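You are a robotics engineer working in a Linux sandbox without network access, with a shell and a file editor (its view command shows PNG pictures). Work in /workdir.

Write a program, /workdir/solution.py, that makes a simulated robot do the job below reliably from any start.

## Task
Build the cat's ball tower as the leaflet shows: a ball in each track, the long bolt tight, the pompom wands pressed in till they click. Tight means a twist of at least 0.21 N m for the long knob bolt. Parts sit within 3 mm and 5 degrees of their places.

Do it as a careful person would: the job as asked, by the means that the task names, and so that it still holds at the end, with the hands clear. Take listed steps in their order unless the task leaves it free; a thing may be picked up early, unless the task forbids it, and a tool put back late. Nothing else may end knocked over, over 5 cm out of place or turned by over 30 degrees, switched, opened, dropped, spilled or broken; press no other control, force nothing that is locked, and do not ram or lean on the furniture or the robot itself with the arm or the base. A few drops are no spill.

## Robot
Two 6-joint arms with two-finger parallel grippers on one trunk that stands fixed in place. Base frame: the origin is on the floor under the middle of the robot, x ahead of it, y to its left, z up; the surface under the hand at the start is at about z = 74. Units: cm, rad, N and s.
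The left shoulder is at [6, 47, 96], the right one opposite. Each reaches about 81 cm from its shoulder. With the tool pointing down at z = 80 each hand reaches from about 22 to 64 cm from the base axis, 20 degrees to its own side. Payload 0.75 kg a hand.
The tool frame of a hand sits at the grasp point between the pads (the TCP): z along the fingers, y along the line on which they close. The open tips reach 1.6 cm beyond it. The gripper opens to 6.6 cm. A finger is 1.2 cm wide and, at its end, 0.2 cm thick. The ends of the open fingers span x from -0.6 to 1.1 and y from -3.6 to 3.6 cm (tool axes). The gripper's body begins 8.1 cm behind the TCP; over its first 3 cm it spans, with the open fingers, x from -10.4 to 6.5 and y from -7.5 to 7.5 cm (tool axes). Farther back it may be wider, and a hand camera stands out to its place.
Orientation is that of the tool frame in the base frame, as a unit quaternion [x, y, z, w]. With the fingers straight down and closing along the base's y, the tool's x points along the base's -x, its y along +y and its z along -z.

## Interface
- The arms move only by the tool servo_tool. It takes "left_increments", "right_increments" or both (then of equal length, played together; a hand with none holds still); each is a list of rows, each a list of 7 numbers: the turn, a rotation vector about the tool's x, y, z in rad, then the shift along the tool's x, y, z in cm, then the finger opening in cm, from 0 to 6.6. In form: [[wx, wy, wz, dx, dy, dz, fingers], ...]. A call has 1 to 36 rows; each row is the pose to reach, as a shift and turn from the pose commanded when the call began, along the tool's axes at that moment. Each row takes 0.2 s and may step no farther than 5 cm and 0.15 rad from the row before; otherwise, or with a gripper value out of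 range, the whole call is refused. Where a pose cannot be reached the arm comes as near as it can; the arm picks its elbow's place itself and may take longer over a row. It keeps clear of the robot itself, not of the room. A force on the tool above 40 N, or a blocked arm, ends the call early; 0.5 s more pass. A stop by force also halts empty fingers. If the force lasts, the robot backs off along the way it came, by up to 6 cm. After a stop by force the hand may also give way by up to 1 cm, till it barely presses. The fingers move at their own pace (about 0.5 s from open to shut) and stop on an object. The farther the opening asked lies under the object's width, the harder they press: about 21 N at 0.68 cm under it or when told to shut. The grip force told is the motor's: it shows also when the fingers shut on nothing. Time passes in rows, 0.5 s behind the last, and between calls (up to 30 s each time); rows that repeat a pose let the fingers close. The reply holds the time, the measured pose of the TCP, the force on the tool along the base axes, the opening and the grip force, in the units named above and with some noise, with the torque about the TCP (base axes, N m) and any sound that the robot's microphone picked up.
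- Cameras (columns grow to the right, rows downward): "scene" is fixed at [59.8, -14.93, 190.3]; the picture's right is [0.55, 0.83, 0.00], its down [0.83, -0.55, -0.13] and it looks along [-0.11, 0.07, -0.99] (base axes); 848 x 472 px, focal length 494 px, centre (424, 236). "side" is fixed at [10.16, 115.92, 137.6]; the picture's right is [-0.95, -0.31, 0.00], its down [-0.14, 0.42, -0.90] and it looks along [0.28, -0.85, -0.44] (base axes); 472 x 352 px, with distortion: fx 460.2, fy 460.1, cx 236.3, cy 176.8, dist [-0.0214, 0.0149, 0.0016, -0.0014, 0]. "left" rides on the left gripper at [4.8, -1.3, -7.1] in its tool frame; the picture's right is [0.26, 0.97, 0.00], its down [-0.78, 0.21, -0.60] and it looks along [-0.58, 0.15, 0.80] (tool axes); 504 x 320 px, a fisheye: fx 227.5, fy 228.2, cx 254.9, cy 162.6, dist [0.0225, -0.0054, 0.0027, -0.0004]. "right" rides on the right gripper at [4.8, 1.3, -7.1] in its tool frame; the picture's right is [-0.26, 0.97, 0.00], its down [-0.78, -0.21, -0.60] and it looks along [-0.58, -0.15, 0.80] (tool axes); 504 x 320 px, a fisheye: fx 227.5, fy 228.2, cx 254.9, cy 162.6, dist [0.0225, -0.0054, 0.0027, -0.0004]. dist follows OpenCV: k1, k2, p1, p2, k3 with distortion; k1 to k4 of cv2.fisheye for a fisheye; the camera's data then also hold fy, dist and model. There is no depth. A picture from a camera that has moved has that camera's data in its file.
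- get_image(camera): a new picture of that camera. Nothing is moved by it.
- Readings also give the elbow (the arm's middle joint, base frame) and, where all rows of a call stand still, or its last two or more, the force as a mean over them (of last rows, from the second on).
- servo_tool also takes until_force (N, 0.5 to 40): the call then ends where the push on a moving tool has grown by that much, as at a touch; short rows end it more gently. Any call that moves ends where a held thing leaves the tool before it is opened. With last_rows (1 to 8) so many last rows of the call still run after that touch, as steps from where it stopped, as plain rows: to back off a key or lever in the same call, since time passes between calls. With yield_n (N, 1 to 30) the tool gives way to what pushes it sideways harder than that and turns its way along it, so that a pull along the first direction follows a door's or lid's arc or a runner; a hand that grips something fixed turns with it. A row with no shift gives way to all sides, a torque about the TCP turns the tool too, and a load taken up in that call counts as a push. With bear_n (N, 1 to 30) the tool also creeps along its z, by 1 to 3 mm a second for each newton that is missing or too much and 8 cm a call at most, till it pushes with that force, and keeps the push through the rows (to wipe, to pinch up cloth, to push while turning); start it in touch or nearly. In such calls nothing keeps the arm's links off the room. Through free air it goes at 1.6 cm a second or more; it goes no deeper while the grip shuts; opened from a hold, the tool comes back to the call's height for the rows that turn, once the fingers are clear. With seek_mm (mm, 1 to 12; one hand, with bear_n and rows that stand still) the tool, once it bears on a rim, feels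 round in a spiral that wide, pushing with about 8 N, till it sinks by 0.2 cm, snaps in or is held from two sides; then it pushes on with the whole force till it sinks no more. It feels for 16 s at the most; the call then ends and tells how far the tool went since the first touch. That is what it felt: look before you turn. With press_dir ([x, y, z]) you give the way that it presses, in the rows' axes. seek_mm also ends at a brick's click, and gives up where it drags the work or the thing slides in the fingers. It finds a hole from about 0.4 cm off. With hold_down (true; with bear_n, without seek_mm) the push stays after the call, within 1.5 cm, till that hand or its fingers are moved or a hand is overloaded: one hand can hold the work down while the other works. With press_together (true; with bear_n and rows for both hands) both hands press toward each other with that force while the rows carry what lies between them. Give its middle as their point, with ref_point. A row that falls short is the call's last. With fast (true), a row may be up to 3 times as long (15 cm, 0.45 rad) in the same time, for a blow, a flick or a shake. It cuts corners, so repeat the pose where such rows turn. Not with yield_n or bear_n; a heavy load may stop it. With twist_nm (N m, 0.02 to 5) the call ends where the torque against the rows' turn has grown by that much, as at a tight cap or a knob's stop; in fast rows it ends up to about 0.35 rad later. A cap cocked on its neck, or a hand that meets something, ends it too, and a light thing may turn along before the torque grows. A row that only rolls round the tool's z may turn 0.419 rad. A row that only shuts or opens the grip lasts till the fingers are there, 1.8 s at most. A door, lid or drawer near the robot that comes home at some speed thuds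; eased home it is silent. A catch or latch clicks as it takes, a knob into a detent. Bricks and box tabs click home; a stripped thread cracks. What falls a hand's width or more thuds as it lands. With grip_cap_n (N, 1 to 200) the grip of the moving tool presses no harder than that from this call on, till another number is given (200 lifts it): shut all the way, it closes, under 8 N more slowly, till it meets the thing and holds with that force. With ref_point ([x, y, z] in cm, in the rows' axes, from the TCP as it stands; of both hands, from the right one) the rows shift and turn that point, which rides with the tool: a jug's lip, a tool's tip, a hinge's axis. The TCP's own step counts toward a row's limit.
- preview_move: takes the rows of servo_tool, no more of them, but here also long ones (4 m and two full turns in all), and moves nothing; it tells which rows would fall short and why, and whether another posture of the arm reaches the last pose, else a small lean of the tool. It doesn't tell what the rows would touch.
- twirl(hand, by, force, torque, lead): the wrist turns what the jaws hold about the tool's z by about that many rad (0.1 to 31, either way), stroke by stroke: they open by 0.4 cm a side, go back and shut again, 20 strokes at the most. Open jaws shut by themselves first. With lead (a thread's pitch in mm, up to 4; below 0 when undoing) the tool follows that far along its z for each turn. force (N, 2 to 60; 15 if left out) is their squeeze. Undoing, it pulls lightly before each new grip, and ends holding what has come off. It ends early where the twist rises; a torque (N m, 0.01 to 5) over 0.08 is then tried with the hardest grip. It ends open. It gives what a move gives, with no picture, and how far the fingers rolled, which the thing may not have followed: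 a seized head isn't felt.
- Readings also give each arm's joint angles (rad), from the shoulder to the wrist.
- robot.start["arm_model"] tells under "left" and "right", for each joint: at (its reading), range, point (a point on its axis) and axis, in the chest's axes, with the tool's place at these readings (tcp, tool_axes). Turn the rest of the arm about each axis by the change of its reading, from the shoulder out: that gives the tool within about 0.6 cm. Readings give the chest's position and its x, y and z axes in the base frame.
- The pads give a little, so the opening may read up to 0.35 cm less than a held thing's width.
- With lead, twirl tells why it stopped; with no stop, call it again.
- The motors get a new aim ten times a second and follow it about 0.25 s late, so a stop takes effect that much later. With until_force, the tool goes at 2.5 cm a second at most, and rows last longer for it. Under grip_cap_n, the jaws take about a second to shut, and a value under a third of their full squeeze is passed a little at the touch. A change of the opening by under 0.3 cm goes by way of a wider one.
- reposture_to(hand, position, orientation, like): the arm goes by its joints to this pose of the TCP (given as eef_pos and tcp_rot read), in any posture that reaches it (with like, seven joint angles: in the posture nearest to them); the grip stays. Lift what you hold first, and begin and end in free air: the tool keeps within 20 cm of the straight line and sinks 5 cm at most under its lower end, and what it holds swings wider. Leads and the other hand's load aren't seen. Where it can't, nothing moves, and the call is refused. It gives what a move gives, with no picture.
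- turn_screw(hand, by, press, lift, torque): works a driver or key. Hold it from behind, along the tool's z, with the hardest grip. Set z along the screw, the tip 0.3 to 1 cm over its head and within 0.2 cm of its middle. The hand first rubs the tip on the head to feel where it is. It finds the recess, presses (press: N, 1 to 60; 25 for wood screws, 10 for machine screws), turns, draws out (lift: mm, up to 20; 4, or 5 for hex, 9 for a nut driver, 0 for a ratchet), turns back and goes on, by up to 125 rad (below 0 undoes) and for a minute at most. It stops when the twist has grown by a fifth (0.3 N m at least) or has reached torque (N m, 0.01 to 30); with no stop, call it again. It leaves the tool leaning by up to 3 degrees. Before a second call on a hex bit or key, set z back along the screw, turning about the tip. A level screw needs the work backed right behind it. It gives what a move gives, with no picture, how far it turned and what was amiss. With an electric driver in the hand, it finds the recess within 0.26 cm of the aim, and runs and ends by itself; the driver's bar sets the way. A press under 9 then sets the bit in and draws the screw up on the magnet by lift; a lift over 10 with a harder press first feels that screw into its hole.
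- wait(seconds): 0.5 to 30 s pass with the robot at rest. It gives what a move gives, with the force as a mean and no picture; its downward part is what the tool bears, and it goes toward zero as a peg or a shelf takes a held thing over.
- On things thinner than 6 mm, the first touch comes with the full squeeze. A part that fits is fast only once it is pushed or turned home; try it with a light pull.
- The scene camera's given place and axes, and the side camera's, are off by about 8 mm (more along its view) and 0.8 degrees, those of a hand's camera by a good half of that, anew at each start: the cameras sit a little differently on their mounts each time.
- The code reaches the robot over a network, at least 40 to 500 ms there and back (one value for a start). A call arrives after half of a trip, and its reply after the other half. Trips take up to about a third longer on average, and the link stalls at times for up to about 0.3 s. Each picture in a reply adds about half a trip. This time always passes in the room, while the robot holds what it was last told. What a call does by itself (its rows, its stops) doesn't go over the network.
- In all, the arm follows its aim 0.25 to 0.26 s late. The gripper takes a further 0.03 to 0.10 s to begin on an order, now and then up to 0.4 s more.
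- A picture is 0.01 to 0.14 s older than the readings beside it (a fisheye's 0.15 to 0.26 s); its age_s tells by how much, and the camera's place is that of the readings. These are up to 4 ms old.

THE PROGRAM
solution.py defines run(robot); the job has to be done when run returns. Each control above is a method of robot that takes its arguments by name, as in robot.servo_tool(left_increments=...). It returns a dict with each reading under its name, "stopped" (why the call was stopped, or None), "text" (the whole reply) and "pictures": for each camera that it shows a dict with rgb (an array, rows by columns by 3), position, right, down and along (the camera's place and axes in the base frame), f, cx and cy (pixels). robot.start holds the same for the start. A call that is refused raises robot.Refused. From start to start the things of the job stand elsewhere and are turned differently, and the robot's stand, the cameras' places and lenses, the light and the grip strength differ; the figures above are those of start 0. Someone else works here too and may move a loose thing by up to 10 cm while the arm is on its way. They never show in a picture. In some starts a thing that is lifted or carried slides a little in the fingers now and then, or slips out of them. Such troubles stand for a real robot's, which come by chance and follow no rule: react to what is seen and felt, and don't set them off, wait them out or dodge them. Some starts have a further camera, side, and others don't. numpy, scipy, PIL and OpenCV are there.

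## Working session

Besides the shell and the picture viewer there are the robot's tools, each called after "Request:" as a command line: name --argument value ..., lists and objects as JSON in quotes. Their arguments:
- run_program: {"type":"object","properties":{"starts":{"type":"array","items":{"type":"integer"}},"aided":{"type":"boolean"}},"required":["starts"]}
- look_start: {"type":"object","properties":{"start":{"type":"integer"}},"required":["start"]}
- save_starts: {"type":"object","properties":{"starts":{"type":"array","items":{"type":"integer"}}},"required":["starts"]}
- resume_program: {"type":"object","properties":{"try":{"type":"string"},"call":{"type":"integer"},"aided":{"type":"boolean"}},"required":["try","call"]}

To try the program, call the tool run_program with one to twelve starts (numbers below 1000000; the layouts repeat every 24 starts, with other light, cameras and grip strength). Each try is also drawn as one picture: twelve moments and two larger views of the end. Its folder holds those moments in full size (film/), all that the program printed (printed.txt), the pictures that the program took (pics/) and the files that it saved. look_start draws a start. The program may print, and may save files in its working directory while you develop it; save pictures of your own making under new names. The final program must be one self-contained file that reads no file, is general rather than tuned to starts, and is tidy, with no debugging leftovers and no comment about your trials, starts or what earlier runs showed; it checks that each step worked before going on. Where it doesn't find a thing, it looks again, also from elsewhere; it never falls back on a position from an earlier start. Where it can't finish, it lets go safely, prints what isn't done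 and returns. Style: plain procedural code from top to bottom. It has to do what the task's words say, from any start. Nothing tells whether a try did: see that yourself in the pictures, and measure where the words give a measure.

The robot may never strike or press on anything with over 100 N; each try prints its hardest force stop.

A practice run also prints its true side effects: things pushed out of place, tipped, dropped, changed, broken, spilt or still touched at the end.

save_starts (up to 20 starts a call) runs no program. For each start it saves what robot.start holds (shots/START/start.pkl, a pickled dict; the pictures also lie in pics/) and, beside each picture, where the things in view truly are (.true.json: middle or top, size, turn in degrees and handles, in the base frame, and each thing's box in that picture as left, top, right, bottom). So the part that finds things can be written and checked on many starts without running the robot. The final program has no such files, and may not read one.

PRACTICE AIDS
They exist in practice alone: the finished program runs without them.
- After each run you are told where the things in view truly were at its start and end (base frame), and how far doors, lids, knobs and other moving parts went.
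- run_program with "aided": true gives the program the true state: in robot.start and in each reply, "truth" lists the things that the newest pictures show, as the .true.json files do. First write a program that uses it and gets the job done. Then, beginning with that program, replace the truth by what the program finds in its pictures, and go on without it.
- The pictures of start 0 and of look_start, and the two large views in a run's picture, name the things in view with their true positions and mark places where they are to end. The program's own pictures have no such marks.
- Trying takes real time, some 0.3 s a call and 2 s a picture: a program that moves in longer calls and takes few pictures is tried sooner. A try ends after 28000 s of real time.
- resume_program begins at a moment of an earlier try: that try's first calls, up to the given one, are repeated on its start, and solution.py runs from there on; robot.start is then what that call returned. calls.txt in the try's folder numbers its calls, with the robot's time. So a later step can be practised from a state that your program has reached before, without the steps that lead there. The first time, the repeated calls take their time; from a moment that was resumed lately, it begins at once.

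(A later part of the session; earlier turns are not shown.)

```bash
cd /workdir && wc -l src/*.py && cat tools/build.sh
```

```text
  122 src/a_head.py
  246 src/b_arm.py
  359 src/c_vision.py
  123 src/d_find.py
  241 src/e_plan.py
  214 src/f_map.py
  173 src/g_hand.py
   60 src/x0.py
   83 src/x1.py
   90 src/x2.py
   75 src/x3.py
   19 src/x4.py
   62 src/y_dev.py
 1867 total
cd /workdir; cat src/[a-w]_*.py src/y_dev.py $1 > solution.py; python3 -c "import solution"
```

```bash
cd /workdir && cat src/a_head.py src/b_arm.py
```

```text
"""Builds the cat's ball tower.

Lengths are in cm, angles in rad unless named in degrees, and poses are 4 x 4 matrices in the base frame.
"""
import cv2
import numpy as np
from scipy import ndimage
from scipy.spatial.distance import cdist
from scipy.spatial.transform import Rotation

HANDS = ("left", "right")
UP = np.array([0.0, 0.0, 1.0])
DEG = np.pi / 180
TABLE = 74.0
BOARD = 74.9
GROUND = (TABLE + BOARD) / 2

# Every thing is a stack of cylinders (radius, bottom, top) about its own z.
SHAPES = {
    "base": [(11.8, -2.8, 0.0)],
    "wide": [(10.0, -2.0, 0.0)],
    "narrow": [(8.6, -2.0, 0.0)],
    "roof": [(7.0, -2.2, 0.0), (1.5, 0.0, 1.4)],
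    "post": [(0.5, -2.4, -1.5), (0.8, -1.5, 1.5), (0.5, 1.5, 2.4)],
    "ball": [(1.1, -1.8, 1.8), (1.8, -1.1, 1.1)],
    "bolt": [(0.3, -18.7, -0.8), (1.5, -0.8, 0.8)],
    "wand": [(0.5, -2.0, -1.2), (0.75, -1.2, 1.2), (0.35, 1.2, 4.7), (1.2, 4.7, 7.2)],
    "tube": [(0.9, -8.0, 0.0)],
    "leaflet": [(26.0, -2.0, 0.0)],
}
DISCS = ("base", "wide", "narrow", "roof")
COUNTS = {"base": 1, "wide": 1, "narrow": 1, "roof": 1, "ball": 3, "wand": 3, "bolt": 1, "post": 9}
WIDTHS = {"wide": 0.4, "narrow": 0.4, "roof": 3.0, "ball": 3.6, "wand": 1.5, "bolt": 0.6, "post": 1.6}
HUB = {"base": 7.2, "wide": 5.4, "narrow": 4.0}
GROOVE, RIM = 1.6, 0.4
POST_RING = 2.4
WAND_RING = 5.0
BALL = 1.8
POMPOM, POMPOM_HEIGHT = 1.25, 5.95


# ---------------------------------------------------------------- geometry

def unit(v):
    v = np.asarray(v, float)
    return v / np.maximum(np.linalg.norm(v, axis=-1, keepdims=True), 1e-12)


def length(v):
    return np.linalg.norm(v, axis=-1)


def wrap(angle, period=2 * np.pi):
    return (angle + period / 2) % period - period / 2


def bearing(v):
    return np.arctan2(v[1], v[0])


def level(angle):
    angle = np.asarray(angle, float)
    return np.stack([np.cos(angle), np.sin(angle), 0 * angle], -1)


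def rot_x(a):
    c, s = np.cos(a), np.sin(a)
    return np.array([[1, 0, 0], [0, c, -s], [0, s, c]])


def rot_y(a):
    c, s = np.cos(a), np.sin(a)
    return np.array([[c, 0, s], [0, 1, 0], [-s, 0, c]])


def rot_z(a):
    c, s = np.cos(a), np.sin(a)
    return np.array([[c, -s, 0], [s, c, 0], [0, 0, 1]])


def rot(vector):
    return cv2.Rodrigues(np.array(vector, float))[0]


def rotvec(R):
    return Rotation.from_matrix(R[:3, :3]).as_rotvec()


def swing(a, b):
    """The shortest turn that takes direction a to direction b."""
    axis = np.cross(a, b)
    return rot(unit(axis) * np.arctan2(length(axis), np.dot(a, b)))


def pose(position=(0, 0, 0), R=None):
    T = np.eye(4)
    T[:3, 3] = position
    if R is not None:
        T[:3, :3] = R
    return T


def inverse(T):
    return pose(-T[:3, :3].T @ T[:3, 3], T[:3, :3].T)


def apply(T, points):
    return np.asarray(points, float) @ T[:3, :3].T + T[:3, 3]


def shifted(T, shift):
    return pose(T[:3, 3] + shift, T[:3, :3])


def nudged(T, step):
    return pose(T[:3, 3] + step[:3], rot(step[3:]) @ T[:3, :3])


def step_to(A, B):
    return np.r_[B[:3, 3] - A[:3, 3], rotvec(B[:3, :3] @ A[:3, :3].T)]


# ---------------------------------------------------------------- arms

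UPPER_ARM, FOREARM, HAND_LENGTH, SHOULDER_ZERO = 30.594, 30.0, 19.98, 1.375
LOWEST = np.array([-2.2, -1.1, 0.36, -2.5, 0.22, -2.97])
HIGHEST = np.array([2.2, 1.17, 2.7, 2.5, 2.12, 2.97])
SOFTNESS = np.array([4.0, 4.0, 5.0, 10.0, 8.0, 10.0]) / 1000
PINCH = np.array([0.25, 0.0, 1.1])
# Cross-sections of a finger: z, least x, greatest x, inner y, outer y.
FINGER = np.array([(1.6, -0.25, 0.75, 0.0, 0.2), (-0.5, -1.0, 1.2, 0.2, 1.1), (-2.8, -1.83, 1.66, 0.43, 2.1),
                   (-3.7, -2.15, 1.9, 0.5, 2.4), (-4.6, -2.5, 2.7, 0.55, 2.6), (-5.6, -2.8, 3.05, 0.6, 2.7),
                   (-6.4, -2.8, 3.0, 0.6, 2.8), (-8.0, -2.8, 2.7, 0.6, 3.2)])
# Spheres (x, y, z, radius) round the rest of the hand.
PALM = np.array([(0, y, -9.8, 2.5) for y in (-5.3, -2.7, 0, 2.7, 5.3)]
                + [(5.4, y, -8.1, 1.4) for y in (-1.3, 1.3)] + [(-8.8, y, -11.9, 3.0) for y in (-0.7, 0.7)]
                + [(-0.5, 0, -12, 3.7), (0, 0, -16, 3.5), (0, 0, -20, 4.0)])
ARMS = {hand: {} for hand in HANDS}


class Trouble(Exception):
    """A step did not work out."""


def other(hand):
    return "left" if hand == "right" else "right"


def tool_pose(hand, q):
    waist = rot_z(q[0])
    forearm = waist @ rot_y(q[1] + q[2] - np.pi / 2)
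    R = forearm @ rot_x(q[3]) @ rot_y(q[4]) @ rot_x(q[5]) @ rot_y(np.pi / 2)
    upper = waist @ rot_y(q[1] - SHOULDER_ZERO)
    return pose(ARMS[hand]["shoulder"] + UPPER_ARM * upper[:, 0] + FOREARM * forearm[:, 0] + HAND_LENGTH * R[:, 2], R)


def joints(hand, T):
    """Joint angles for one pose or many; beyond its reach the arm is stretched."""
    wrist = T[..., :3, 3] - HAND_LENGTH * T[..., :3, 2] - ARMS[hand]["shoulder"]
    waist = np.arctan2(wrist[..., 1], wrist[..., 0])
    rise = np.arcsin(wrist[..., 2] / length(wrist))
    d = np.clip(length(wrist), 5, 60.45)
    above = np.arccos((UPPER_ARM ** 2 + d * d - FOREARM ** 2) / (2 * UPPER_ARM * d))
    dip = np.arccos((FOREARM ** 2 + d * d - UPPER_ARM ** 2) / (2 * FOREARM * d)) - rise
    out = level(waist)
    x = out * np.cos(dip)[..., None] - UP * np.sin(dip)[..., None]
    z = out * np.sin(dip)[..., None] + UP * np.cos(dip)[..., None]
    W = np.stack([x, level(waist + np.pi / 2), z], -2) @ T[..., :3, :3]
    shoulder = SHOULDER_ZERO - rise - above
    return np.stack([waist, shoulder, np.pi / 2 - shoulder + dip, np.arctan2(W[..., 1, 2], -W[..., 2, 2]),
                     np.arccos(np.clip(W[..., 0, 2], -1, 1)), np.arctan2(W[..., 0, 1], -W[..., 0, 0])], -1)


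def slack(hand, T):
    """The least angle by which the joints stay inside their working range; below zero out of reach."""
    q = joints(hand, T)
    return np.minimum(q - LOWEST, HIGHEST - q).min(-1)


def jacobian_at(hand, q):
    T = tool_pose(hand, q)
    return np.array([step_to(T, tool_pose(hand, q + d)) for d in np.eye(6) * 1e-4]).T / 1e-4


def friction(hand, q):
    """By how much each joint's command has to lead it: the middle and the half width of the band in which it sticks."""
    out = max(length((apply(tool_pose(hand, q), [0, 0, -14]) - ARMS[hand]["shoulder"])[:2]) - 31, -8)
    return (np.array([0, -0.65 * out, 1, 0, -2, 0]) / 1000, np.array([3.5, 15 + 0.32 * out, 6, 3, 4, 3]) / 1000)


def take_readings(reply):
    for hand, arm in ARMS.items():
        arm["tool"] = pose(reply[hand + "_eef_pos"], Rotation.from_quat(reply[hand + "_tcp_rot"]).as_matrix())
        arm["gap"] = reply[hand + "_finger_gap"]
        arm["force"] = np.array(reply[hand + "_contact_force"])
    return reply


def set_up_arms(robot):
    take_readings(robot.start)
    for hand, arm in ARMS.items():
        shoulder = np.add(robot.start["arm_model"][hand]["point"][1], robot.start["chest position"])
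        arm.update(shoulder=shoulder, command=arm["tool"], opening=6.6, drift=np.zeros(6), trust=0.5, load=None)
        arm["mount"], arm["mount_quality"] = find_mount(robot.start["pictures"][hand], hand, arm["gap"])


def forget_command(hand):
    """After a call that ends by itself the command lies near the tool; the next free move tells the rest."""
    ARMS[hand].update(command=ARMS[hand]["tool"], trust=0.0)


def row(hand, T):
    step = inverse(ARMS[hand]["command"]) @ T
    return [float(value) for value in (*rotvec(step), *step[:3, 3], ARMS[hand]["opening"])]


def send(robot, hand, commands, **options):
    """Plays commanded poses, one a row. Gives the last reply, with the texts of all its calls."""
    arm = ARMS[hand]
    rows = [arm["command"]]
    for T in commands:
        start, step = rows[-1], step_to(rows[-1], T)
        count = int(max(length(step[:3]) / 4.9, length(step[3:]) / 0.147)) + 1
        rows += [nudged(start, step * (k + 1) / count) for k in range(count)]
    text = ""
    for first in range(1, len(rows), 36):
        part = rows[first:first + 36]
        reply = take_readings(robot.servo_tool(**{hand + "_increments": [row(hand, T) for T in part]}, **options))
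        text += reply["text"]
        arm["command"] = part[-1]
        if reply["stopped"]:
            forget_command(hand)
            break
    if arm["load"] and arm["gap"] < 0.4 * WIDTHS[arm["load"]["kind"]] - 0.06:
        arm["load"]["state"], arm["load"] = "loose", None
        raise Trouble("a part slipped out of the fingers")
    if reply["stopped"] and not options:
        raise Trouble("the arm was stopped on its way")
    return dict(reply, text=text)


def follow(robot, hand, path, push=None, rest=1, free=True, **options):
    """Takes the joints along a path, one entry a row, leading each by its friction and by a wanted push (N)."""
    arm = ARMS[hand]
    start = joints(hand, arm["tool"])
    middle, band = friction(hand, start)
    state = np.clip((joints(hand, arm["command"]) - start - arm["drift"] - middle) / band, -1, 1)
    path = np.array([start] + list(path))
    commands = []
    for k in range(1, len(path)):
        state = np.clip(state + (path[min(k + 1, len(path) - 1)] - path[k - 1]) / 0.001, -1, 1)
        middle, band = friction(hand, path[k])
        q = path[k] + middle + band * state + arm["drift"]
        if push is not None:
            q = q + SOFTNESS * (jacobian_at(hand, path[k])[:3].T @ push[k - 1]) / 100
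        commands.append(tool_pose(hand, np.clip(q, LOWEST - 0.05, HIGHEST + 0.045)))
    reply = send(robot, hand, commands + commands[-1:] * rest, **options)
    if free and not reply["stopped"]:
        miss = np.clip(path[-1] - joints(hand, arm["tool"]), -0.04, 0.04)
        arm["drift"] = np.clip(arm["drift"] + (1 - arm["trust"]) * miss * (np.abs(state) > 0.9), -0.06, 0.06)
        arm["trust"] = 0.5
    return reply


def paced(hand, path, speed):
    """Picks rows from a finely divided joint path so that the tool starts and stops gently."""
    poses = [tool_pose(hand, q) for q in path]
    steps = np.array([step_to(a, b) for a, b in zip(poses, poses[1:])])
    cost = np.max([length(steps[:, :3]), length(steps[:, 3:]) * 32, np.abs(np.diff(path, axis=0)).max(1) * 26], 0)
    along = np.r_[0, np.cumsum(cost + 1e-6)]
    count = 1
    while True:
        k = np.arange(count)
        strides = np.minimum(speed * np.minimum(0.3 + 0.5 * k, 0.15 + 0.35 * k[::-1]), speed)
        if strides.sum() >= along[-1]:
            break
        count += 1
    marks = np.cumsum(strides) * along[-1] / strides.sum()
    return np.array([np.interp(marks, along, joint) for joint in np.transpose(path)]).T


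def line(A, B, count):
    step = step_to(A, B)
    return np.array([nudged(A, step * share) for share in np.linspace(0, 1, count)])


def glide(robot, hand, goal, speed=2.5, **options):
    """A straight move; speed in cm a row."""
    return follow(robot, hand, paced(hand, joints(hand, line(ARMS[hand]["tool"], goal, 16)), speed), **options)


def trim(robot, hand, goal, point=PINCH, within=0.05):
    """Brings a point that rides with the tool to where the goal puts it, leaving the sticky shoulder as it is."""
    arm = ARMS[hand]
    for _ in range(4):
        miss = step_to(arm["tool"] @ pose(point), goal @ pose(point))
        note("trim", miss * [1, 1, 1, 57, 57, 57])  # dev
        if length(miss * [1, 1, 0.4, 0, 0, 2]) < within:
            break
        jacobian = jacobian_at(hand, joints(hand, arm["tool"]))
        jacobian[:3] += np.cross(jacobian[3:].T, arm["tool"][:3, :3] @ point).T
        weight = np.array([30, 30, 15, 40, 40, 120])
        system = np.vstack([jacobian * weight[:, None], np.diag([200, 1e5, 40, 15, 15, 15])])
        step = np.linalg.lstsq(system, np.r_[miss * weight, np.zeros(6)], rcond=None)[0]
        send(robot, hand, [tool_pose(hand, joints(hand, arm["command"]) + np.clip(step, -0.03, 0.03))])


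def creep(robot, hand, shift, **options):
    """Goes on the way that the arm came, keeping what has been trimmed."""
    arm = ARMS[hand]
    path = joints(hand, line(arm["tool"], shifted(arm["tool"], shift), 2 + int(length(shift) / 0.35)))
    lead = joints(hand, arm["command"]) - path[0]
    return send(robot, hand, [tool_pose(hand, q + lead) for q in [*path[1:], path[-1]]], **options)


def settle(robot, hand, goal, point=PINCH, within=0.1, speed=1.5):
    """A straight move that ends exactly."""
    for _ in range(2):
        glide(robot, hand, goal, speed)
        if length(apply(goal, point) - apply(ARMS[hand]["tool"], point)) < 0.5:
            break
    trim(robot, hand, goal, point, within)


def fingers(robot, hand, opening, **options):
    ARMS[hand]["opening"] = float(np.clip(opening, 0, 6.6))
    return send(robot, hand, [ARMS[hand]["command"]] * 2, **options)


def aim(heading, lean=0.0):
    """The tool pointing down with its camera facing the heading, the fingers swung that way by lean."""
    return rot_z(heading) @ rot_y(-lean) @ np.diag([-1.0, 1.0, -1.0])


def hand_spheres(gap):
    """Spheres (x, y, z, radius) in the tool's frame that stand for a hand; its fingers are bare points."""
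    heights = np.array([1.6, 1.1, 0.5, -0.2, -1.0, -1.9, -2.8, -3.7, -4.6, -5.6, -6.8])
    x0, x1, y0, y1 = (np.interp(-heights, -FINGER[:, 0], column) for column in FINGER.T[1:])
    points = [np.stack([x, side * (gap / 2 + y), heights, 0 * x], 1)
              for side in (-1, 1) for x in (x0, (x0 + x1) / 2, x1) for y in (y0, y1)]
    return np.vstack(points + [PALM])


def placed(T, spheres):
    """Spheres that ride on one pose or many, in the base frame."""
    centres = spheres[:, :3] @ np.swapaxes(T[..., :3, :3], -1, -2) + T[..., None, :3, 3]
    return np.concatenate([centres, np.broadcast_to(spheres[:, 3:], centres.shape[:-1] + (1,))], -1)


def link_spheres(hand, T):
    q = joints(hand, T)
    shoulder, wrist = ARMS[hand]["shoulder"], T[..., None, :3, 3] - HAND_LENGTH * T[..., None, :3, 2]
    rise = SHOULDER_ZERO - q[..., 1:2]
    elbow = (shoulder + UPPER_ARM * (level(q[..., 0]) * np.cos(rise) + UP * np.sin(rise)))[..., None, :]
    shares = np.linspace(0, 1, 7)[:-1, None]
    centres = np.concatenate([shoulder + (elbow - shoulder) * shares, elbow + (wrist - elbow) * shares], -2)
    return np.concatenate([centres, np.full(centres.shape[:-1] + (1,), 4.3)], -1)


def pinching(point, R):
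    """The tool's pose with this orientation and the middle of its finger ends on this point."""
    return pose(np.asarray(point, float) - R @ PINCH, R)


def drawn_back(T, distance):
    return T @ pose(-distance * UP)
```

```bash
cd /workdir && cat src/c_vision.py src/d_find.py
```

```text
# ---------------------------------------------------------------- cameras

def project(cam, points):
    x, y, z = np.moveaxis((np.asarray(points, float) - cam["T"][:3, 3]) @ cam["T"][:3, :3], -1, 0)
    if cam["model"] == "fisheye":
        r = np.maximum(np.hypot(x, y), 1e-9)
        t = np.arctan2(r, z)
        k, s = cam["dist"], np.minimum(t * t, 3.0)
        scale = t * (1 + s * (k[0] + s * (k[1] + s * (k[2] + s * k[3])))) / r
        a, b = x * scale, y * scale
    else:
        a, b = x / np.maximum(z, 1e-3), y / np.maximum(z, 1e-3)
        if cam["model"] == "radial":
            k1, k2, p1, p2, k3 = cam["dist"]
            s = a * a + b * b
            g = 1 + s * (k1 + s * (k2 + s * k3))
            a, b = a * g + 2 * p1 * a * b + p2 * (s + 2 * a * a), b * g + p1 * (s + 2 * b * b) + 2 * p2 * a * b
    K = cam["K"]
    return np.stack([K[0, 0] * a + K[0, 2], K[1, 1] * b + K[1, 2]], -1)


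def ray(cam, pixel):
    undistort = cv2.fisheye.undistortPoints if cam["model"] == "fisheye" else cv2.undistortPoints
    a, b = undistort(np.array([[pixel]], float), cam["K"], cam["dist"])[0, 0]
    return cam["T"][:3, :3] @ unit([a, b, 1.0])


def at_height(cam, pixel, z):
    eye, way = cam["T"][:3, 3], ray(cam, pixel)
    return eye + way * (z - eye[2]) / min(way[2], -1e-3)


def camera(picture):
    axes = np.array([picture["right"], picture["down"], picture["along"]], float).T
    K = np.array([[picture["f"], 0, picture["cx"]], [0, picture.get("fy", picture["f"]), picture["cy"]], [0, 0, 1]], float)
    rgb = np.asarray(picture["rgb"]).astype(np.float32)
    return {"T": pose(picture["position"], Rotation.from_matrix(axes).as_matrix()), "K": K,
            "dist": np.array(picture.get("dist", np.zeros(5)), float), "model": picture.get("model"),
            "rgb": cv2.GaussianBlur(rgb, (0, 0), 0.6), "free": np.ones(rgb.shape[:2], np.float32), "cues": {}}


def sample(image, pixels):
    pixels = np.asarray(pixels, np.float32)
    flat = pixels.reshape(-1, pixels.shape[-2], 2)
    values = cv2.remap(image, flat[..., 0], flat[..., 1], cv2.INTER_LINEAR)
    return values.reshape(pixels.shape[:-1] + image.shape[2:])


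def cue(cam, name):
    """A picture that is higher on one kind of surface than beside it, by about 1 or more."""
    if name not in cam["cues"]:
        r, g, b = np.moveaxis(cam["rgb"], -1, 0)
        total = r + g + b + 25
        if name == "teal":
            value = np.clip((g - r) / total, -0.1, 0.2) / 0.12
        elif name == "orange":
            value = np.maximum(1.5 * r - g - 0.5 * b - 1.5 * np.maximum(r + b - 2.5 * g, 0), 0) / total ** 0.5 / 1.6
        elif name == "yellow":
            value = (2 * g - b - r) / total / 0.1
        elif name == "red":
            value = (r - g) / total / 0.15
        elif name == "pink":
            value = np.minimum(r - g, 1.5 * (b - g) + 0.3 * (r - g)) / total / 0.1
        elif name == "white":
            value = np.minimum(np.minimum(r, g), b) / (total + 40) / 0.07
        elif name == "steel":
            value = (cam["rgb"].min(2) + 10) / (cam["rgb"].max(2) + 30) / 0.2
        elif name == "dark":
            value = -np.log(cam["rgb"].max(2) + 40) / 0.45
        else:
            value = np.log(total) / 0.15
        cam["cues"][name] = value.astype(np.float32)
    return cam["cues"][name]


# ---------------------------------------------------------------- outlines
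# An outline is a list of edges (points, tangents, outward directions, cue, farthest search in cm).

COLOURS = {"base": "teal", "wide": "orange", "narrow": "yellow", "roof": "teal"}


def circle(centre, radius, count, cue_name, reach):
    out = level(np.arange(count) * 2 * np.pi / count)
    return np.asarray(centre) + radius * out, np.cross(UP, out), out, cue_name, reach


def sphere_edge(centre, radius, eye, cue_name):
    distance = length(eye - centre)
    toward = (eye - centre) / distance
    out = level(np.arange(32) * np.pi / 16) @ swing(UP, toward).T
    sine = min(radius / distance, 0.99)
    return centre + radius * (sine * toward + np.sqrt(1 - sine ** 2) * out), np.cross(toward, out), out, cue_name, radius


def pierces(eye, points, cylinder, before=np.inf):
    """Which sight lines through the points meet the cylinder, up to so many times the point's distance."""
    radius, bottom, top = cylinder
    way = points - eye
    a = np.maximum((way[:, :2] ** 2).sum(1), 1e-12)
    b = way[:, :2] @ eye[:2]
    square = b * b - a * (eye[:2] @ eye[:2] - radius ** 2)
    root = np.sqrt(np.maximum(square, 0))
    rise = np.where(np.abs(way[:, 2]) < 1e-9, 1e-9, way[:, 2])
    ends = np.sort([(bottom - eye[2]) / rise, (top - eye[2]) / rise], 0)
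    enter = np.maximum(np.maximum((-b - root) / a, ends[0]), 0)
    return (square > 0) & (enter < np.minimum(np.minimum((-b + root) / a, ends[1]), before))


def only(edge, keep):
    return edge[0][keep], edge[1][keep], edge[2][keep], edge[3], edge[4]


def cylinder_edge(cylinder, others, eye, cue_name):
    radius, bottom, top = cylinder
    count = 96 if radius > 3 else 28
    out = level(np.arange(count) * 2 * np.pi / count)
    side_seen = out @ eye > radius
    points, tangents, outward = [], [], []
    for z, sign in ((top, 1), (bottom, -1)):
        rim = out[side_seen != (sign * (eye[2] - z) > 0)]
        points.append(radius * rim + z * UP)
        tangents.append(np.cross(UP, rim))
        outward.append(rim + sign * UP)
    if length(eye[:2]) > radius:
        count = int(min(24, max(2, (top - bottom) / (0.6 if radius > 3 else 0.2))))
        heights = bottom + (top - bottom) * (np.arange(count)[:, None] + 0.5) / count
        for sign in (-1, 1):
            limb = level(bearing(eye) + sign * np.arccos(radius / length(eye[:2])))
            points.append(radius * limb + heights * UP)
            tangents.append(np.tile(UP, (count, 1)))
            outward.append(np.tile(limb, (count, 1)))
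    edge = np.vstack(points), np.vstack(tangents), np.vstack(outward), cue_name, min(radius, 1.5)
    for other in others:
        if other is not cylinder:
            edge = only(edge, ~pierces(eye, edge[0], other))
    return edge


def hole_places(kind):
    return level(np.arange(3) * 2 * np.pi / 3) * (-WAND_RING if kind == "roof" else POST_RING)


def outline(kind, eye, holes=()):
    """The edges that a part shows to an eye, both in the part's own frame."""
    shape = SHAPES[kind]
    if kind == "ball":
        return [sphere_edge(np.zeros(3), BALL, eye, "red")]
    if kind == "post":
        return [cylinder_edge(cylinder, shape, eye, "white") for cylinder in shape]
    if kind == "wand":
        pompom = sphere_edge(POMPOM_HEIGHT * UP, POMPOM, eye, "pink")
        return [cylinder_edge(cylinder, shape, eye, "white") for cylinder in shape[:2]] + [pompom]
    if kind == "bolt":
        return [cylinder_edge(shape[0], shape, eye, "steel"), cylinder_edge(shape[1], shape, eye, "dark")]
    edges = [cylinder_edge(shape[0], shape, eye, COLOURS[kind])]
    if kind == "roof":
        radius, _, top = shape[1]
        edges += [circle(top * UP, radius, 28, "bright", 0.5), circle(top * UP, 0.38, 10, "dark", 0.4)]
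    else:
        edges += [circle(0 * UP, HUB[kind], 64, "bright", 0.8), circle(0 * UP, 0.38, 10, "dark", 0.4)]
    return edges + [circle(hole_places(kind)[i], 0.51, 12, "dark", 0.5) for i in holes]


def in_picture(cam, T, edge):
    """An edge's pixels, its outward normals there and the pixels per cm."""
    pixels = project(cam, apply(T, edge[0]))
    along = unit(project(cam, apply(T, edge[0] + 0.01 * edge[1])) - pixels)
    sight = edge[0] - apply(inverse(T), cam["T"][:3, 3])
    across = unit(np.cross(edge[1], sight))
    across *= np.sign((across * edge[2]).sum(1))[:, None]
    normals = np.stack([along[:, 1], -along[:, 0]], 1)
    scale = ((project(cam, apply(T, edge[0] + 0.01 * across)) - pixels) * normals).sum(1) / 0.01
    return pixels, normals * np.sign(scale)[:, None], np.abs(scale)


def edges_for(cam, T, model):
    return [edge for edge in model(apply(inverse(T), cam["T"][:3, 3])) if len(edge[0])]


def match(cam, T, model, shifts, width):
    """How well the outline sits on the picture, from -1 to 1, for each of these shifts of the part."""
    total, seen, count = 0.0, 0.0, 0
    for edge in edges_for(cam, T, model):
        if len(shifts) > 200:
            edge = only(edge, slice(None, None, 2))
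        _, normals, scale = in_picture(cam, T, edge)
        offset = normals * np.clip(scale * min(width, 0.6 * edge[4]), 1.3, 7)[:, None]
        pixels = project(cam, apply(T, edge[0]) + shifts[:, None])
        image = cue(cam, edge[3])
        free = (sample(cam["free"], pixels + offset) > 0.99) & (sample(cam["free"], pixels - offset) > 0.99)
        total = total + (free * np.clip(sample(image, pixels - offset) - sample(image, pixels + offset), -1, 1)).sum(1)
        seen = seen + free.sum(1)
        count += len(normals)
    return total / (seen + 0.1 * count + 1e-9)


def grid(span, step, heights=(0.0,)):
    line = np.arange(-round(span / step), round(span / step) + 1) * step
    return np.stack(np.meshgrid(line, line, heights), -1).reshape(-1, 3)


def search(cam, T, model, span, step, heights=(0.0,)):
    shifts = grid(span, step, heights)
    return shifted(T, shifts[match(cam, T, model, shifts, step).argmax()])


def find_edges(cam, T, model, reach):
    """For each outline point in view: the point, the pixel where its edge is, the normal and the edge's clearness."""
    found = []
    steps = np.arange(-reach, reach + 0.01, 0.25)
    for edge in edges_for(cam, T, model):
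        pixels, normals, scale = in_picture(cam, T, edge)
        line = pixels[:, None] + normals[:, None] * steps[:, None]
        inner, outer = line - 1.4 * normals[:, None], line + 1.4 * normals[:, None]
        image = cue(cam, edge[3])
        free = (sample(cam["free"], inner) > 0.99) & (sample(cam["free"], outer) > 0.99)
        allowed = free & (np.abs(steps) <= np.maximum(scale * edge[4], 1.5)[:, None])
        drop = (sample(image, inner) - sample(image, outer)) * allowed
        best = (drop * (1 - 0.35 * (steps / reach) ** 2)).argmax(1)
        rows = np.arange(len(best))
        hit = line[rows, best]
        profile = sample(cam["rgb"], hit[:, None] + normals[:, None] * np.linspace(-2.2, 2.2, 12)[:, None])
        change = profile[:, 0] - profile[:, -1]
        inside = ((profile - profile[:, -1:]) * change[:, None]).sum(2) / ((change ** 2).sum(1)[:, None] + 1e-6)
        hit = hit + normals * (np.clip(inside, 0, 1).sum(1) * 0.4 - 2.4)[:, None]
        keep = free[:, len(steps) // 2]
        found.append([part[keep] for part in (edge[0], hit, normals, np.clip(drop[rows, best] * 2 - 0.3, 0, 1))])
    return [np.concatenate(part) for part in zip(*found)]


def fit(cam, T, model, spread, prior=None, reaches=(8, 5, 3, 2)):
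    """Pulls a part's pose onto its edges. Gives the pose, the share of edges met and the information matrix."""
    prior = T if prior is None else prior
    stiffness = np.diag(1 / np.asarray(spread, float) ** 2) if np.ndim(spread) == 1 else spread
    quality, information = 0.0, np.zeros((6, 6))
    for reach in reaches:
        points, hits, normals, clearness = find_edges(cam, T, model, reach)
        if len(points) < 8:
            return T, 0.0, np.zeros((6, 6))
        for softness in (2.0, 1.3, 1.0, 1.0):
            world = apply(T, points)
            pixels = project(cam, world)
            miss = ((pixels - hits) * normals).sum(1)
            slope = ((project(cam, world + 0.01 * np.eye(3)[:, None]) - pixels) * normals).sum(2).T / 0.01
            jacobian = np.hstack([slope, np.cross(world - T[:3, 3], slope)])
            weight = clearness / (1 + (miss / (0.3 * reach * softness)) ** 2) ** 2
            information = jacobian.T @ (weight[:, None] * jacobian) / (0.5 * reach) ** 2
            pull = jacobian.T @ (weight * miss) / (0.5 * reach) ** 2 + stiffness @ step_to(prior, T)
            T = nudged(T, -np.linalg.solve(information + stiffness, pull))
        quality = float((clearness * (np.abs(miss) < 1.2)).sum() / (len(miss) + 3))
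    return T, quality, information


def turn_to_holes(cam, T, kind):
    """Turns a disc's pose about its axis, by 60 degrees at most, onto the holes in the picture."""
    angles = np.arange(-60, 60, 2) * DEG
    patch = np.vstack([0 * UP, 0.3 * level(np.arange(6) * np.pi / 3)])
    places = (hole_places(kind)[:, None] + patch).reshape(-1, 3)
    pixels = project(cam, apply(T, np.array([places @ rot_z(a).T for a in angles])))
    dark, free = sample(cue(cam, "dark"), pixels), sample(cam["free"], pixels) > 0.99
    if not free.any():
        return T, 0.0
    score = ((dark - np.median(dark[free])) * free).mean(1)
    return T @ pose(R=rot_z(angles[score.argmax()])), float(score.max())


def fit_disc(cam, T, kind, span):
    """A bare disc's pose from a rough guess."""
    def rings(eye):
        return outline(kind, eye)

    spread = [3, 3, 1.5, 5 * DEG, 5 * DEG, 1]
    rough = search(cam, T, rings, span, 0.5, (-1.0, 0.0, 1.0))
    T, _, _ = fit(cam, rough, rings, spread, reaches=(10, 6, 4, 3))
    T, darkness = turn_to_holes(cam, T, kind)
    T, quality, information = fit(cam, T, lambda eye: outline(kind, eye, range(3)), spread, reaches=(4, 2, 2))
    return T, quality * (darkness > 0.25), information


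# ---------------------------------------------------------------- the fingers in the hand's camera

def nominal_mount(hand):
    side = 1 if hand == "right" else -1
    axes = np.array([[-0.2559 * side, 0.9667, 0], [-0.7756, -0.2053 * side, -0.5969], [-0.577, -0.1528 * side, 0.8023]])
    return pose([4.83, 1.29 * side, -7.07], Rotation.from_matrix(axes.T).as_matrix())


def finger_edges(gap):
    corners = [((-2.16, 0.55, -3.76), (-0.25, 0.02, 1.6), (-1, -1, 0), 16),
               ((-0.25, 0.02, 1.6), (0.75, 0.02, 1.6), (0, -1, 1), 6),
               ((0.75, 0.2, 1.6), (1.64, 2.05, -2.76), (1, 1, 0), 12)]
    edges = []
    for side in (-1, 1):
        for start, end, outward, count in corners:
            mirror, way = np.array([1, side, 1]), np.subtract(end, start)
            points = start + way * np.linspace(0, 1, count + 2)[1:-1, None] + [0, gap / 2, 0]
            edges.append((points * mirror, np.tile(unit(way) * mirror, (count, 1)),
                          np.tile(outward * mirror, (count, 1)), "dark", 0.5))
    return edges


def find_mount(picture, hand, gap):
    """Where the camera really sits on the hand, from where it sees the fingers."""
    cam = camera(picture)
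    cam["T"] = nominal_mount(hand)
    edges = finger_edges(gap)
    T = search(cam, np.eye(4), lambda eye: edges, 1.5, 0.15, np.arange(-1.5, 1.81, 0.15))
    T, quality, _ = fit(cam, T, lambda eye: edges, [1, 1, 1] + [0.3 * DEG] * 3)
    return inverse(T) @ cam["T"], quality


def cover(cam, points, margin=2):
    """Marks as hidden what lies behind the convex hull of these points."""
    hull = cv2.convexHull(np.round(np.clip(project(cam, points), -3000, 3000)).astype(np.int32))
    cv2.fillConvexPoly(cam["free"], hull, 0.0)
    if margin:
        cv2.polylines(cam["free"], [hull], True, 0.0, 2 * margin)


def cover_spheres(cam, spheres, margin):
    eye = cam["T"][:3, 3]
    for *centre, radius in spheres:
        if unit(centre - eye) @ cam["T"][:3, 2] > 0.2:
            cover(cam, sphere_edge(np.array(centre), radius + margin, eye, "")[0], 0)


def cover_part(cam, kind, T, margin=2):
    for radius, bottom, top in SHAPES[kind]:
        heights = np.linspace(bottom, top, 2 + int((top - bottom) / 3.5))
        rings = [apply(T, circle(z * UP, radius, 48, "", 0)[0]) for z in heights]
        for lower, upper in zip(rings, rings[1:]):
            cover(cam, np.vstack([lower, upper]), margin)


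def cover_arm(cam, hand, margin):
    tool, gap = ARMS[hand]["tool"], ARMS[hand]["gap"]
    cover_spheres(cam, np.vstack([placed(tool, hand_spheres(gap)), link_spheres(hand, tool)]), margin)


def cover_fingers(cam, tool, gap):
    for side in (-1, 1):
        rings = [[(x, side * (gap / 2 + y), z) for x in np.linspace(x0, x1, 4) for y in np.linspace(y0, y1, 3)]
                 for z, x0, x1, y0, y1 in FINGER]
        for near, far in zip(rings, rings[1:]):
            cover(cam, apply(tool, near + far), 1)
    rows, columns = np.indices(cam["free"].shape)
    cam["free"][np.hypot(columns - cam["K"][0, 2], rows - cam["K"][1, 2]) > 1.085 * cam["K"][0, 0]] = 0


def look(robot, hand):
    arm = ARMS[hand]
    cam = camera(robot.get_image(camera=hand)["pictures"][hand])
    arm["tool"] = pose(arm["tool"][:3, 3], (cam["T"] @ inverse(nominal_mount(hand)))[:3, :3])
    cam["T"] = arm["tool"] @ arm["mount"]
    cover_fingers(cam, arm["tool"], arm["gap"])
    keep_look(cam, hand)  # dev
    return cam


# ---------------------------------------------------------------- finding things

# What stands out on each thing: its cue, its radius, its place on the thing's axis and how much it has to stand out.
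MARKS = {"ball": ("red", BALL, 0, 0.25), "wand": ("pink", POMPOM, POMPOM_HEIGHT, 0.35), "bolt": ("dark", 1.2, 0, 0.25),
         "post": ("white", 1.0, 0, 0.2)}
LYING = {"post": (0.8, 0.0), "wand": (1.25, 4 * DEG), "bolt": (1.5, 4 * DEG)}


def top_view(cam, image, area, z, step):
    """A picture laid out on a level plane, and where each of its pixels lies."""
    x, y = np.meshgrid(np.arange(area[0], area[1], step), np.arange(area[2], area[3], step), indexing="ij")
    points = np.stack([x, y, np.full_like(x, z)], -1)
    return sample(image, project(cam, points)), points


def around(centre, reach):
    return np.array([centre[0] - reach, centre[0] + reach, centre[1] - reach, centre[1] + reach])


def inside(area, point):
    return area[0] <= point[0] <= area[1] and area[2] <= point[1] <= area[3]


def peaks(cam, kind, area, z):
    """The places at this height where a patch of the size of a thing's mark stands out, the clearest first."""
    name, radius, _, least = MARKS[kind]
    padded = area + 2 * radius * np.array([-1, 1, -1, 1])
    view, points = top_view(cam, np.dstack([cue(cam, name) * cam["free"], cam["free"]]), padded, z, radius / 4)
    near, far = (cv2.GaussianBlur(view, (0, 0), sigma) for sigma in (2.0, 5.0))
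    contrast = (near[..., 0] - near[..., 1] * far[..., 0] / (far[..., 1] + 1e-6)) / np.maximum(near[..., 1], 0.8)
    top = (contrast > least) & (contrast == ndimage.maximum_filter(contrast, 7))
    return [point for point in points[top][np.argsort(-contrast[top])] if inside(area, point)]


def resting_poses(cam, kind, pixel, ground):
    """The ways in which a thing may rest with its mark on this pixel: one list standing and one lying."""
    mark = MARKS[kind][2] * UP
    ways = []
    if kind != "bolt":
        ways.append([pose(at_height(cam, pixel, ground - SHAPES[kind][0][1] + mark[2]) - mark)])
    if kind in LYING:
        height, slope = LYING[kind]
        point = at_height(cam, pixel, ground + height)
        turns = [rot_z(heading) @ rot_y(slope - np.pi / 2) for heading in streaks(cam, kind, point)]
        ways.append([pose(point - R @ mark, R) for R in turns])
    return ways


def streaks(cam, kind, point):
    """The two headings along which a lying thing most likely stretches from its mark."""
    name, width, along = {"post": ("white", 1.3, np.linspace(-1.8, 1.8, 7)), "wand": ("white", 1.3, np.linspace(4.8, 7.4, 7)),
                          "bolt": ("steel", 0.75, np.linspace(2, 17, 31))}[kind]
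    headings = np.arange(0, 360, 1.5) * DEG
    line = point + (level(headings) - LYING[kind][1] * UP)[:, None] * along[:, None]
    pixels = project(cam, line + width / 3 * np.arange(-5, 6)[:, None, None, None] * level(headings + np.pi / 2)[:, None])
    values, free = sample(cue(cam, name), pixels), sample(cam["free"], pixels).min(0) > 0.99
    ridge = (np.clip(values[3:8] - np.maximum(values[:5], values[6:]), -0.5, 1.2) * free).mean(2).max(0)
    ridge[ridge < ndimage.maximum_filter1d(ridge, 21, mode="wrap")] = -1
    return headings[np.argsort(-ridge)[:1 if kind == "post" else 2]]


def size_up(cam, kind, pixel, ground):
    """The best resting pose for a thing whose mark shows at this pixel, and how well it fits."""
    def model(eye):
        return outline(kind, eye)

    best = (-1.0, None)
    for poses in resting_poses(cam, kind, pixel, ground):
        for rough in poses:
            tilt = 0.02 if rough[2, 2] < 0.5 else 0.01
            T, quality, _ = fit(cam, search(cam, rough, model, 0.8, 0.2), model, [2, 2, 0.4, tilt, tilt, 0.2],
                                rough, (4, 2))
            best = max(best, ((quality + match(cam, T, model, np.zeros((1, 3)), 0.3)[0]) / 2, T), key=lambda b: b[0])
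    return best


def spot_disc(cam, kind, area, z):
    def rings(eye):
        return outline(kind, eye)

    places = top_view(cam, cam["free"], area, z, 0.9)[1].reshape(-1, 3)
    middle = places.mean(0)
    rough = pose(places[match(cam, pose(middle), lambda eye: rings(eye)[:2], places - middle, 0.8).argmax()])
    T, quality, _ = fit(cam, search(cam, rough, rings, 1.5, 0.3), rings, [3, 3, 0.4, 0.02, 0.02, 0.1], reaches=(6, 4, 2))
    return [((quality + match(cam, T, rings, np.zeros((1, 3)), 0.3)[0]) / 2, turn_to_holes(cam, T, kind)[0])]


def spot(cam, kind, area, ground=GROUND):
    """All that looks like this kind of thing in a picture: pairs of score and pose, the best first."""
    if kind in DISCS:
        return spot_disc(cam, kind, area, ground - SHAPES[kind][0][1])
    places = peaks(cam, kind, area, ground + (1.5 if kind == "bolt" else MARKS[kind][2] - SHAPES[kind][0][1]))
    seen = [size_up(cam, kind, project(cam, place), ground) for place in places[:25]]
    found = []
    for score, T in sorted(seen, key=lambda pair: -pair[0]):
        if score > 0.15 and all(length(T[:3, 3] - known[:3, 3]) > 1.6 for _, known in found):
            found.append((score, T))
    return found


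def spot_bores(cam, area, z):
    """Dark bores in pale wood, as on top of the tray's holders, taken to lie at this height."""
    view, points = top_view(cam, np.dstack([cam["rgb"], cam["free"]]), area, z, 0.15)
    r, g, b, free = np.moveaxis(view, -1, 0)
    bright = np.log(r + g + b + 25)
    wood = np.where((free > 0.99) & (g > 0.68 * r) & (g < r) & (b > 0.35 * r) & (b < 0.9 * r), bright, 0)
    ring = np.abs(np.hypot(*np.indices((9, 9)) - 4) - 4) < 0.5
    depth = (ndimage.percentile_filter(wood, 15, footprint=ring) - bright) * (free > 0.99)
    top = (depth > 0.15) & (depth == ndimage.maximum_filter(depth, 9))
    return list(zip(points[top], depth[top]))


def spot_leaflet(cam, base):
    """The leaflet's foot: the near side of the large white sheet beyond the base."""
    view, points = top_view(cam, cam["rgb"], around(base + [24, 0, 0], 12) + [0, 0, -20, 20], TABLE, 0.5)
    paper = (view.min(2) > 0.7 * view.max(2)) & (view.min(2) > 70)
    labels, count = ndimage.label(ndimage.binary_opening(ndimage.binary_closing(paper), iterations=2))
    if not count:
        return None
    sheet = points[np.isin(labels, np.flatnonzero(np.bincount(labels.ravel())[1:] > 80) + 1)]
    return np.array([np.percentile(sheet[:, 0], 2), np.median(sheet[:, 1]), TABLE]) if len(sheet) else None
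```

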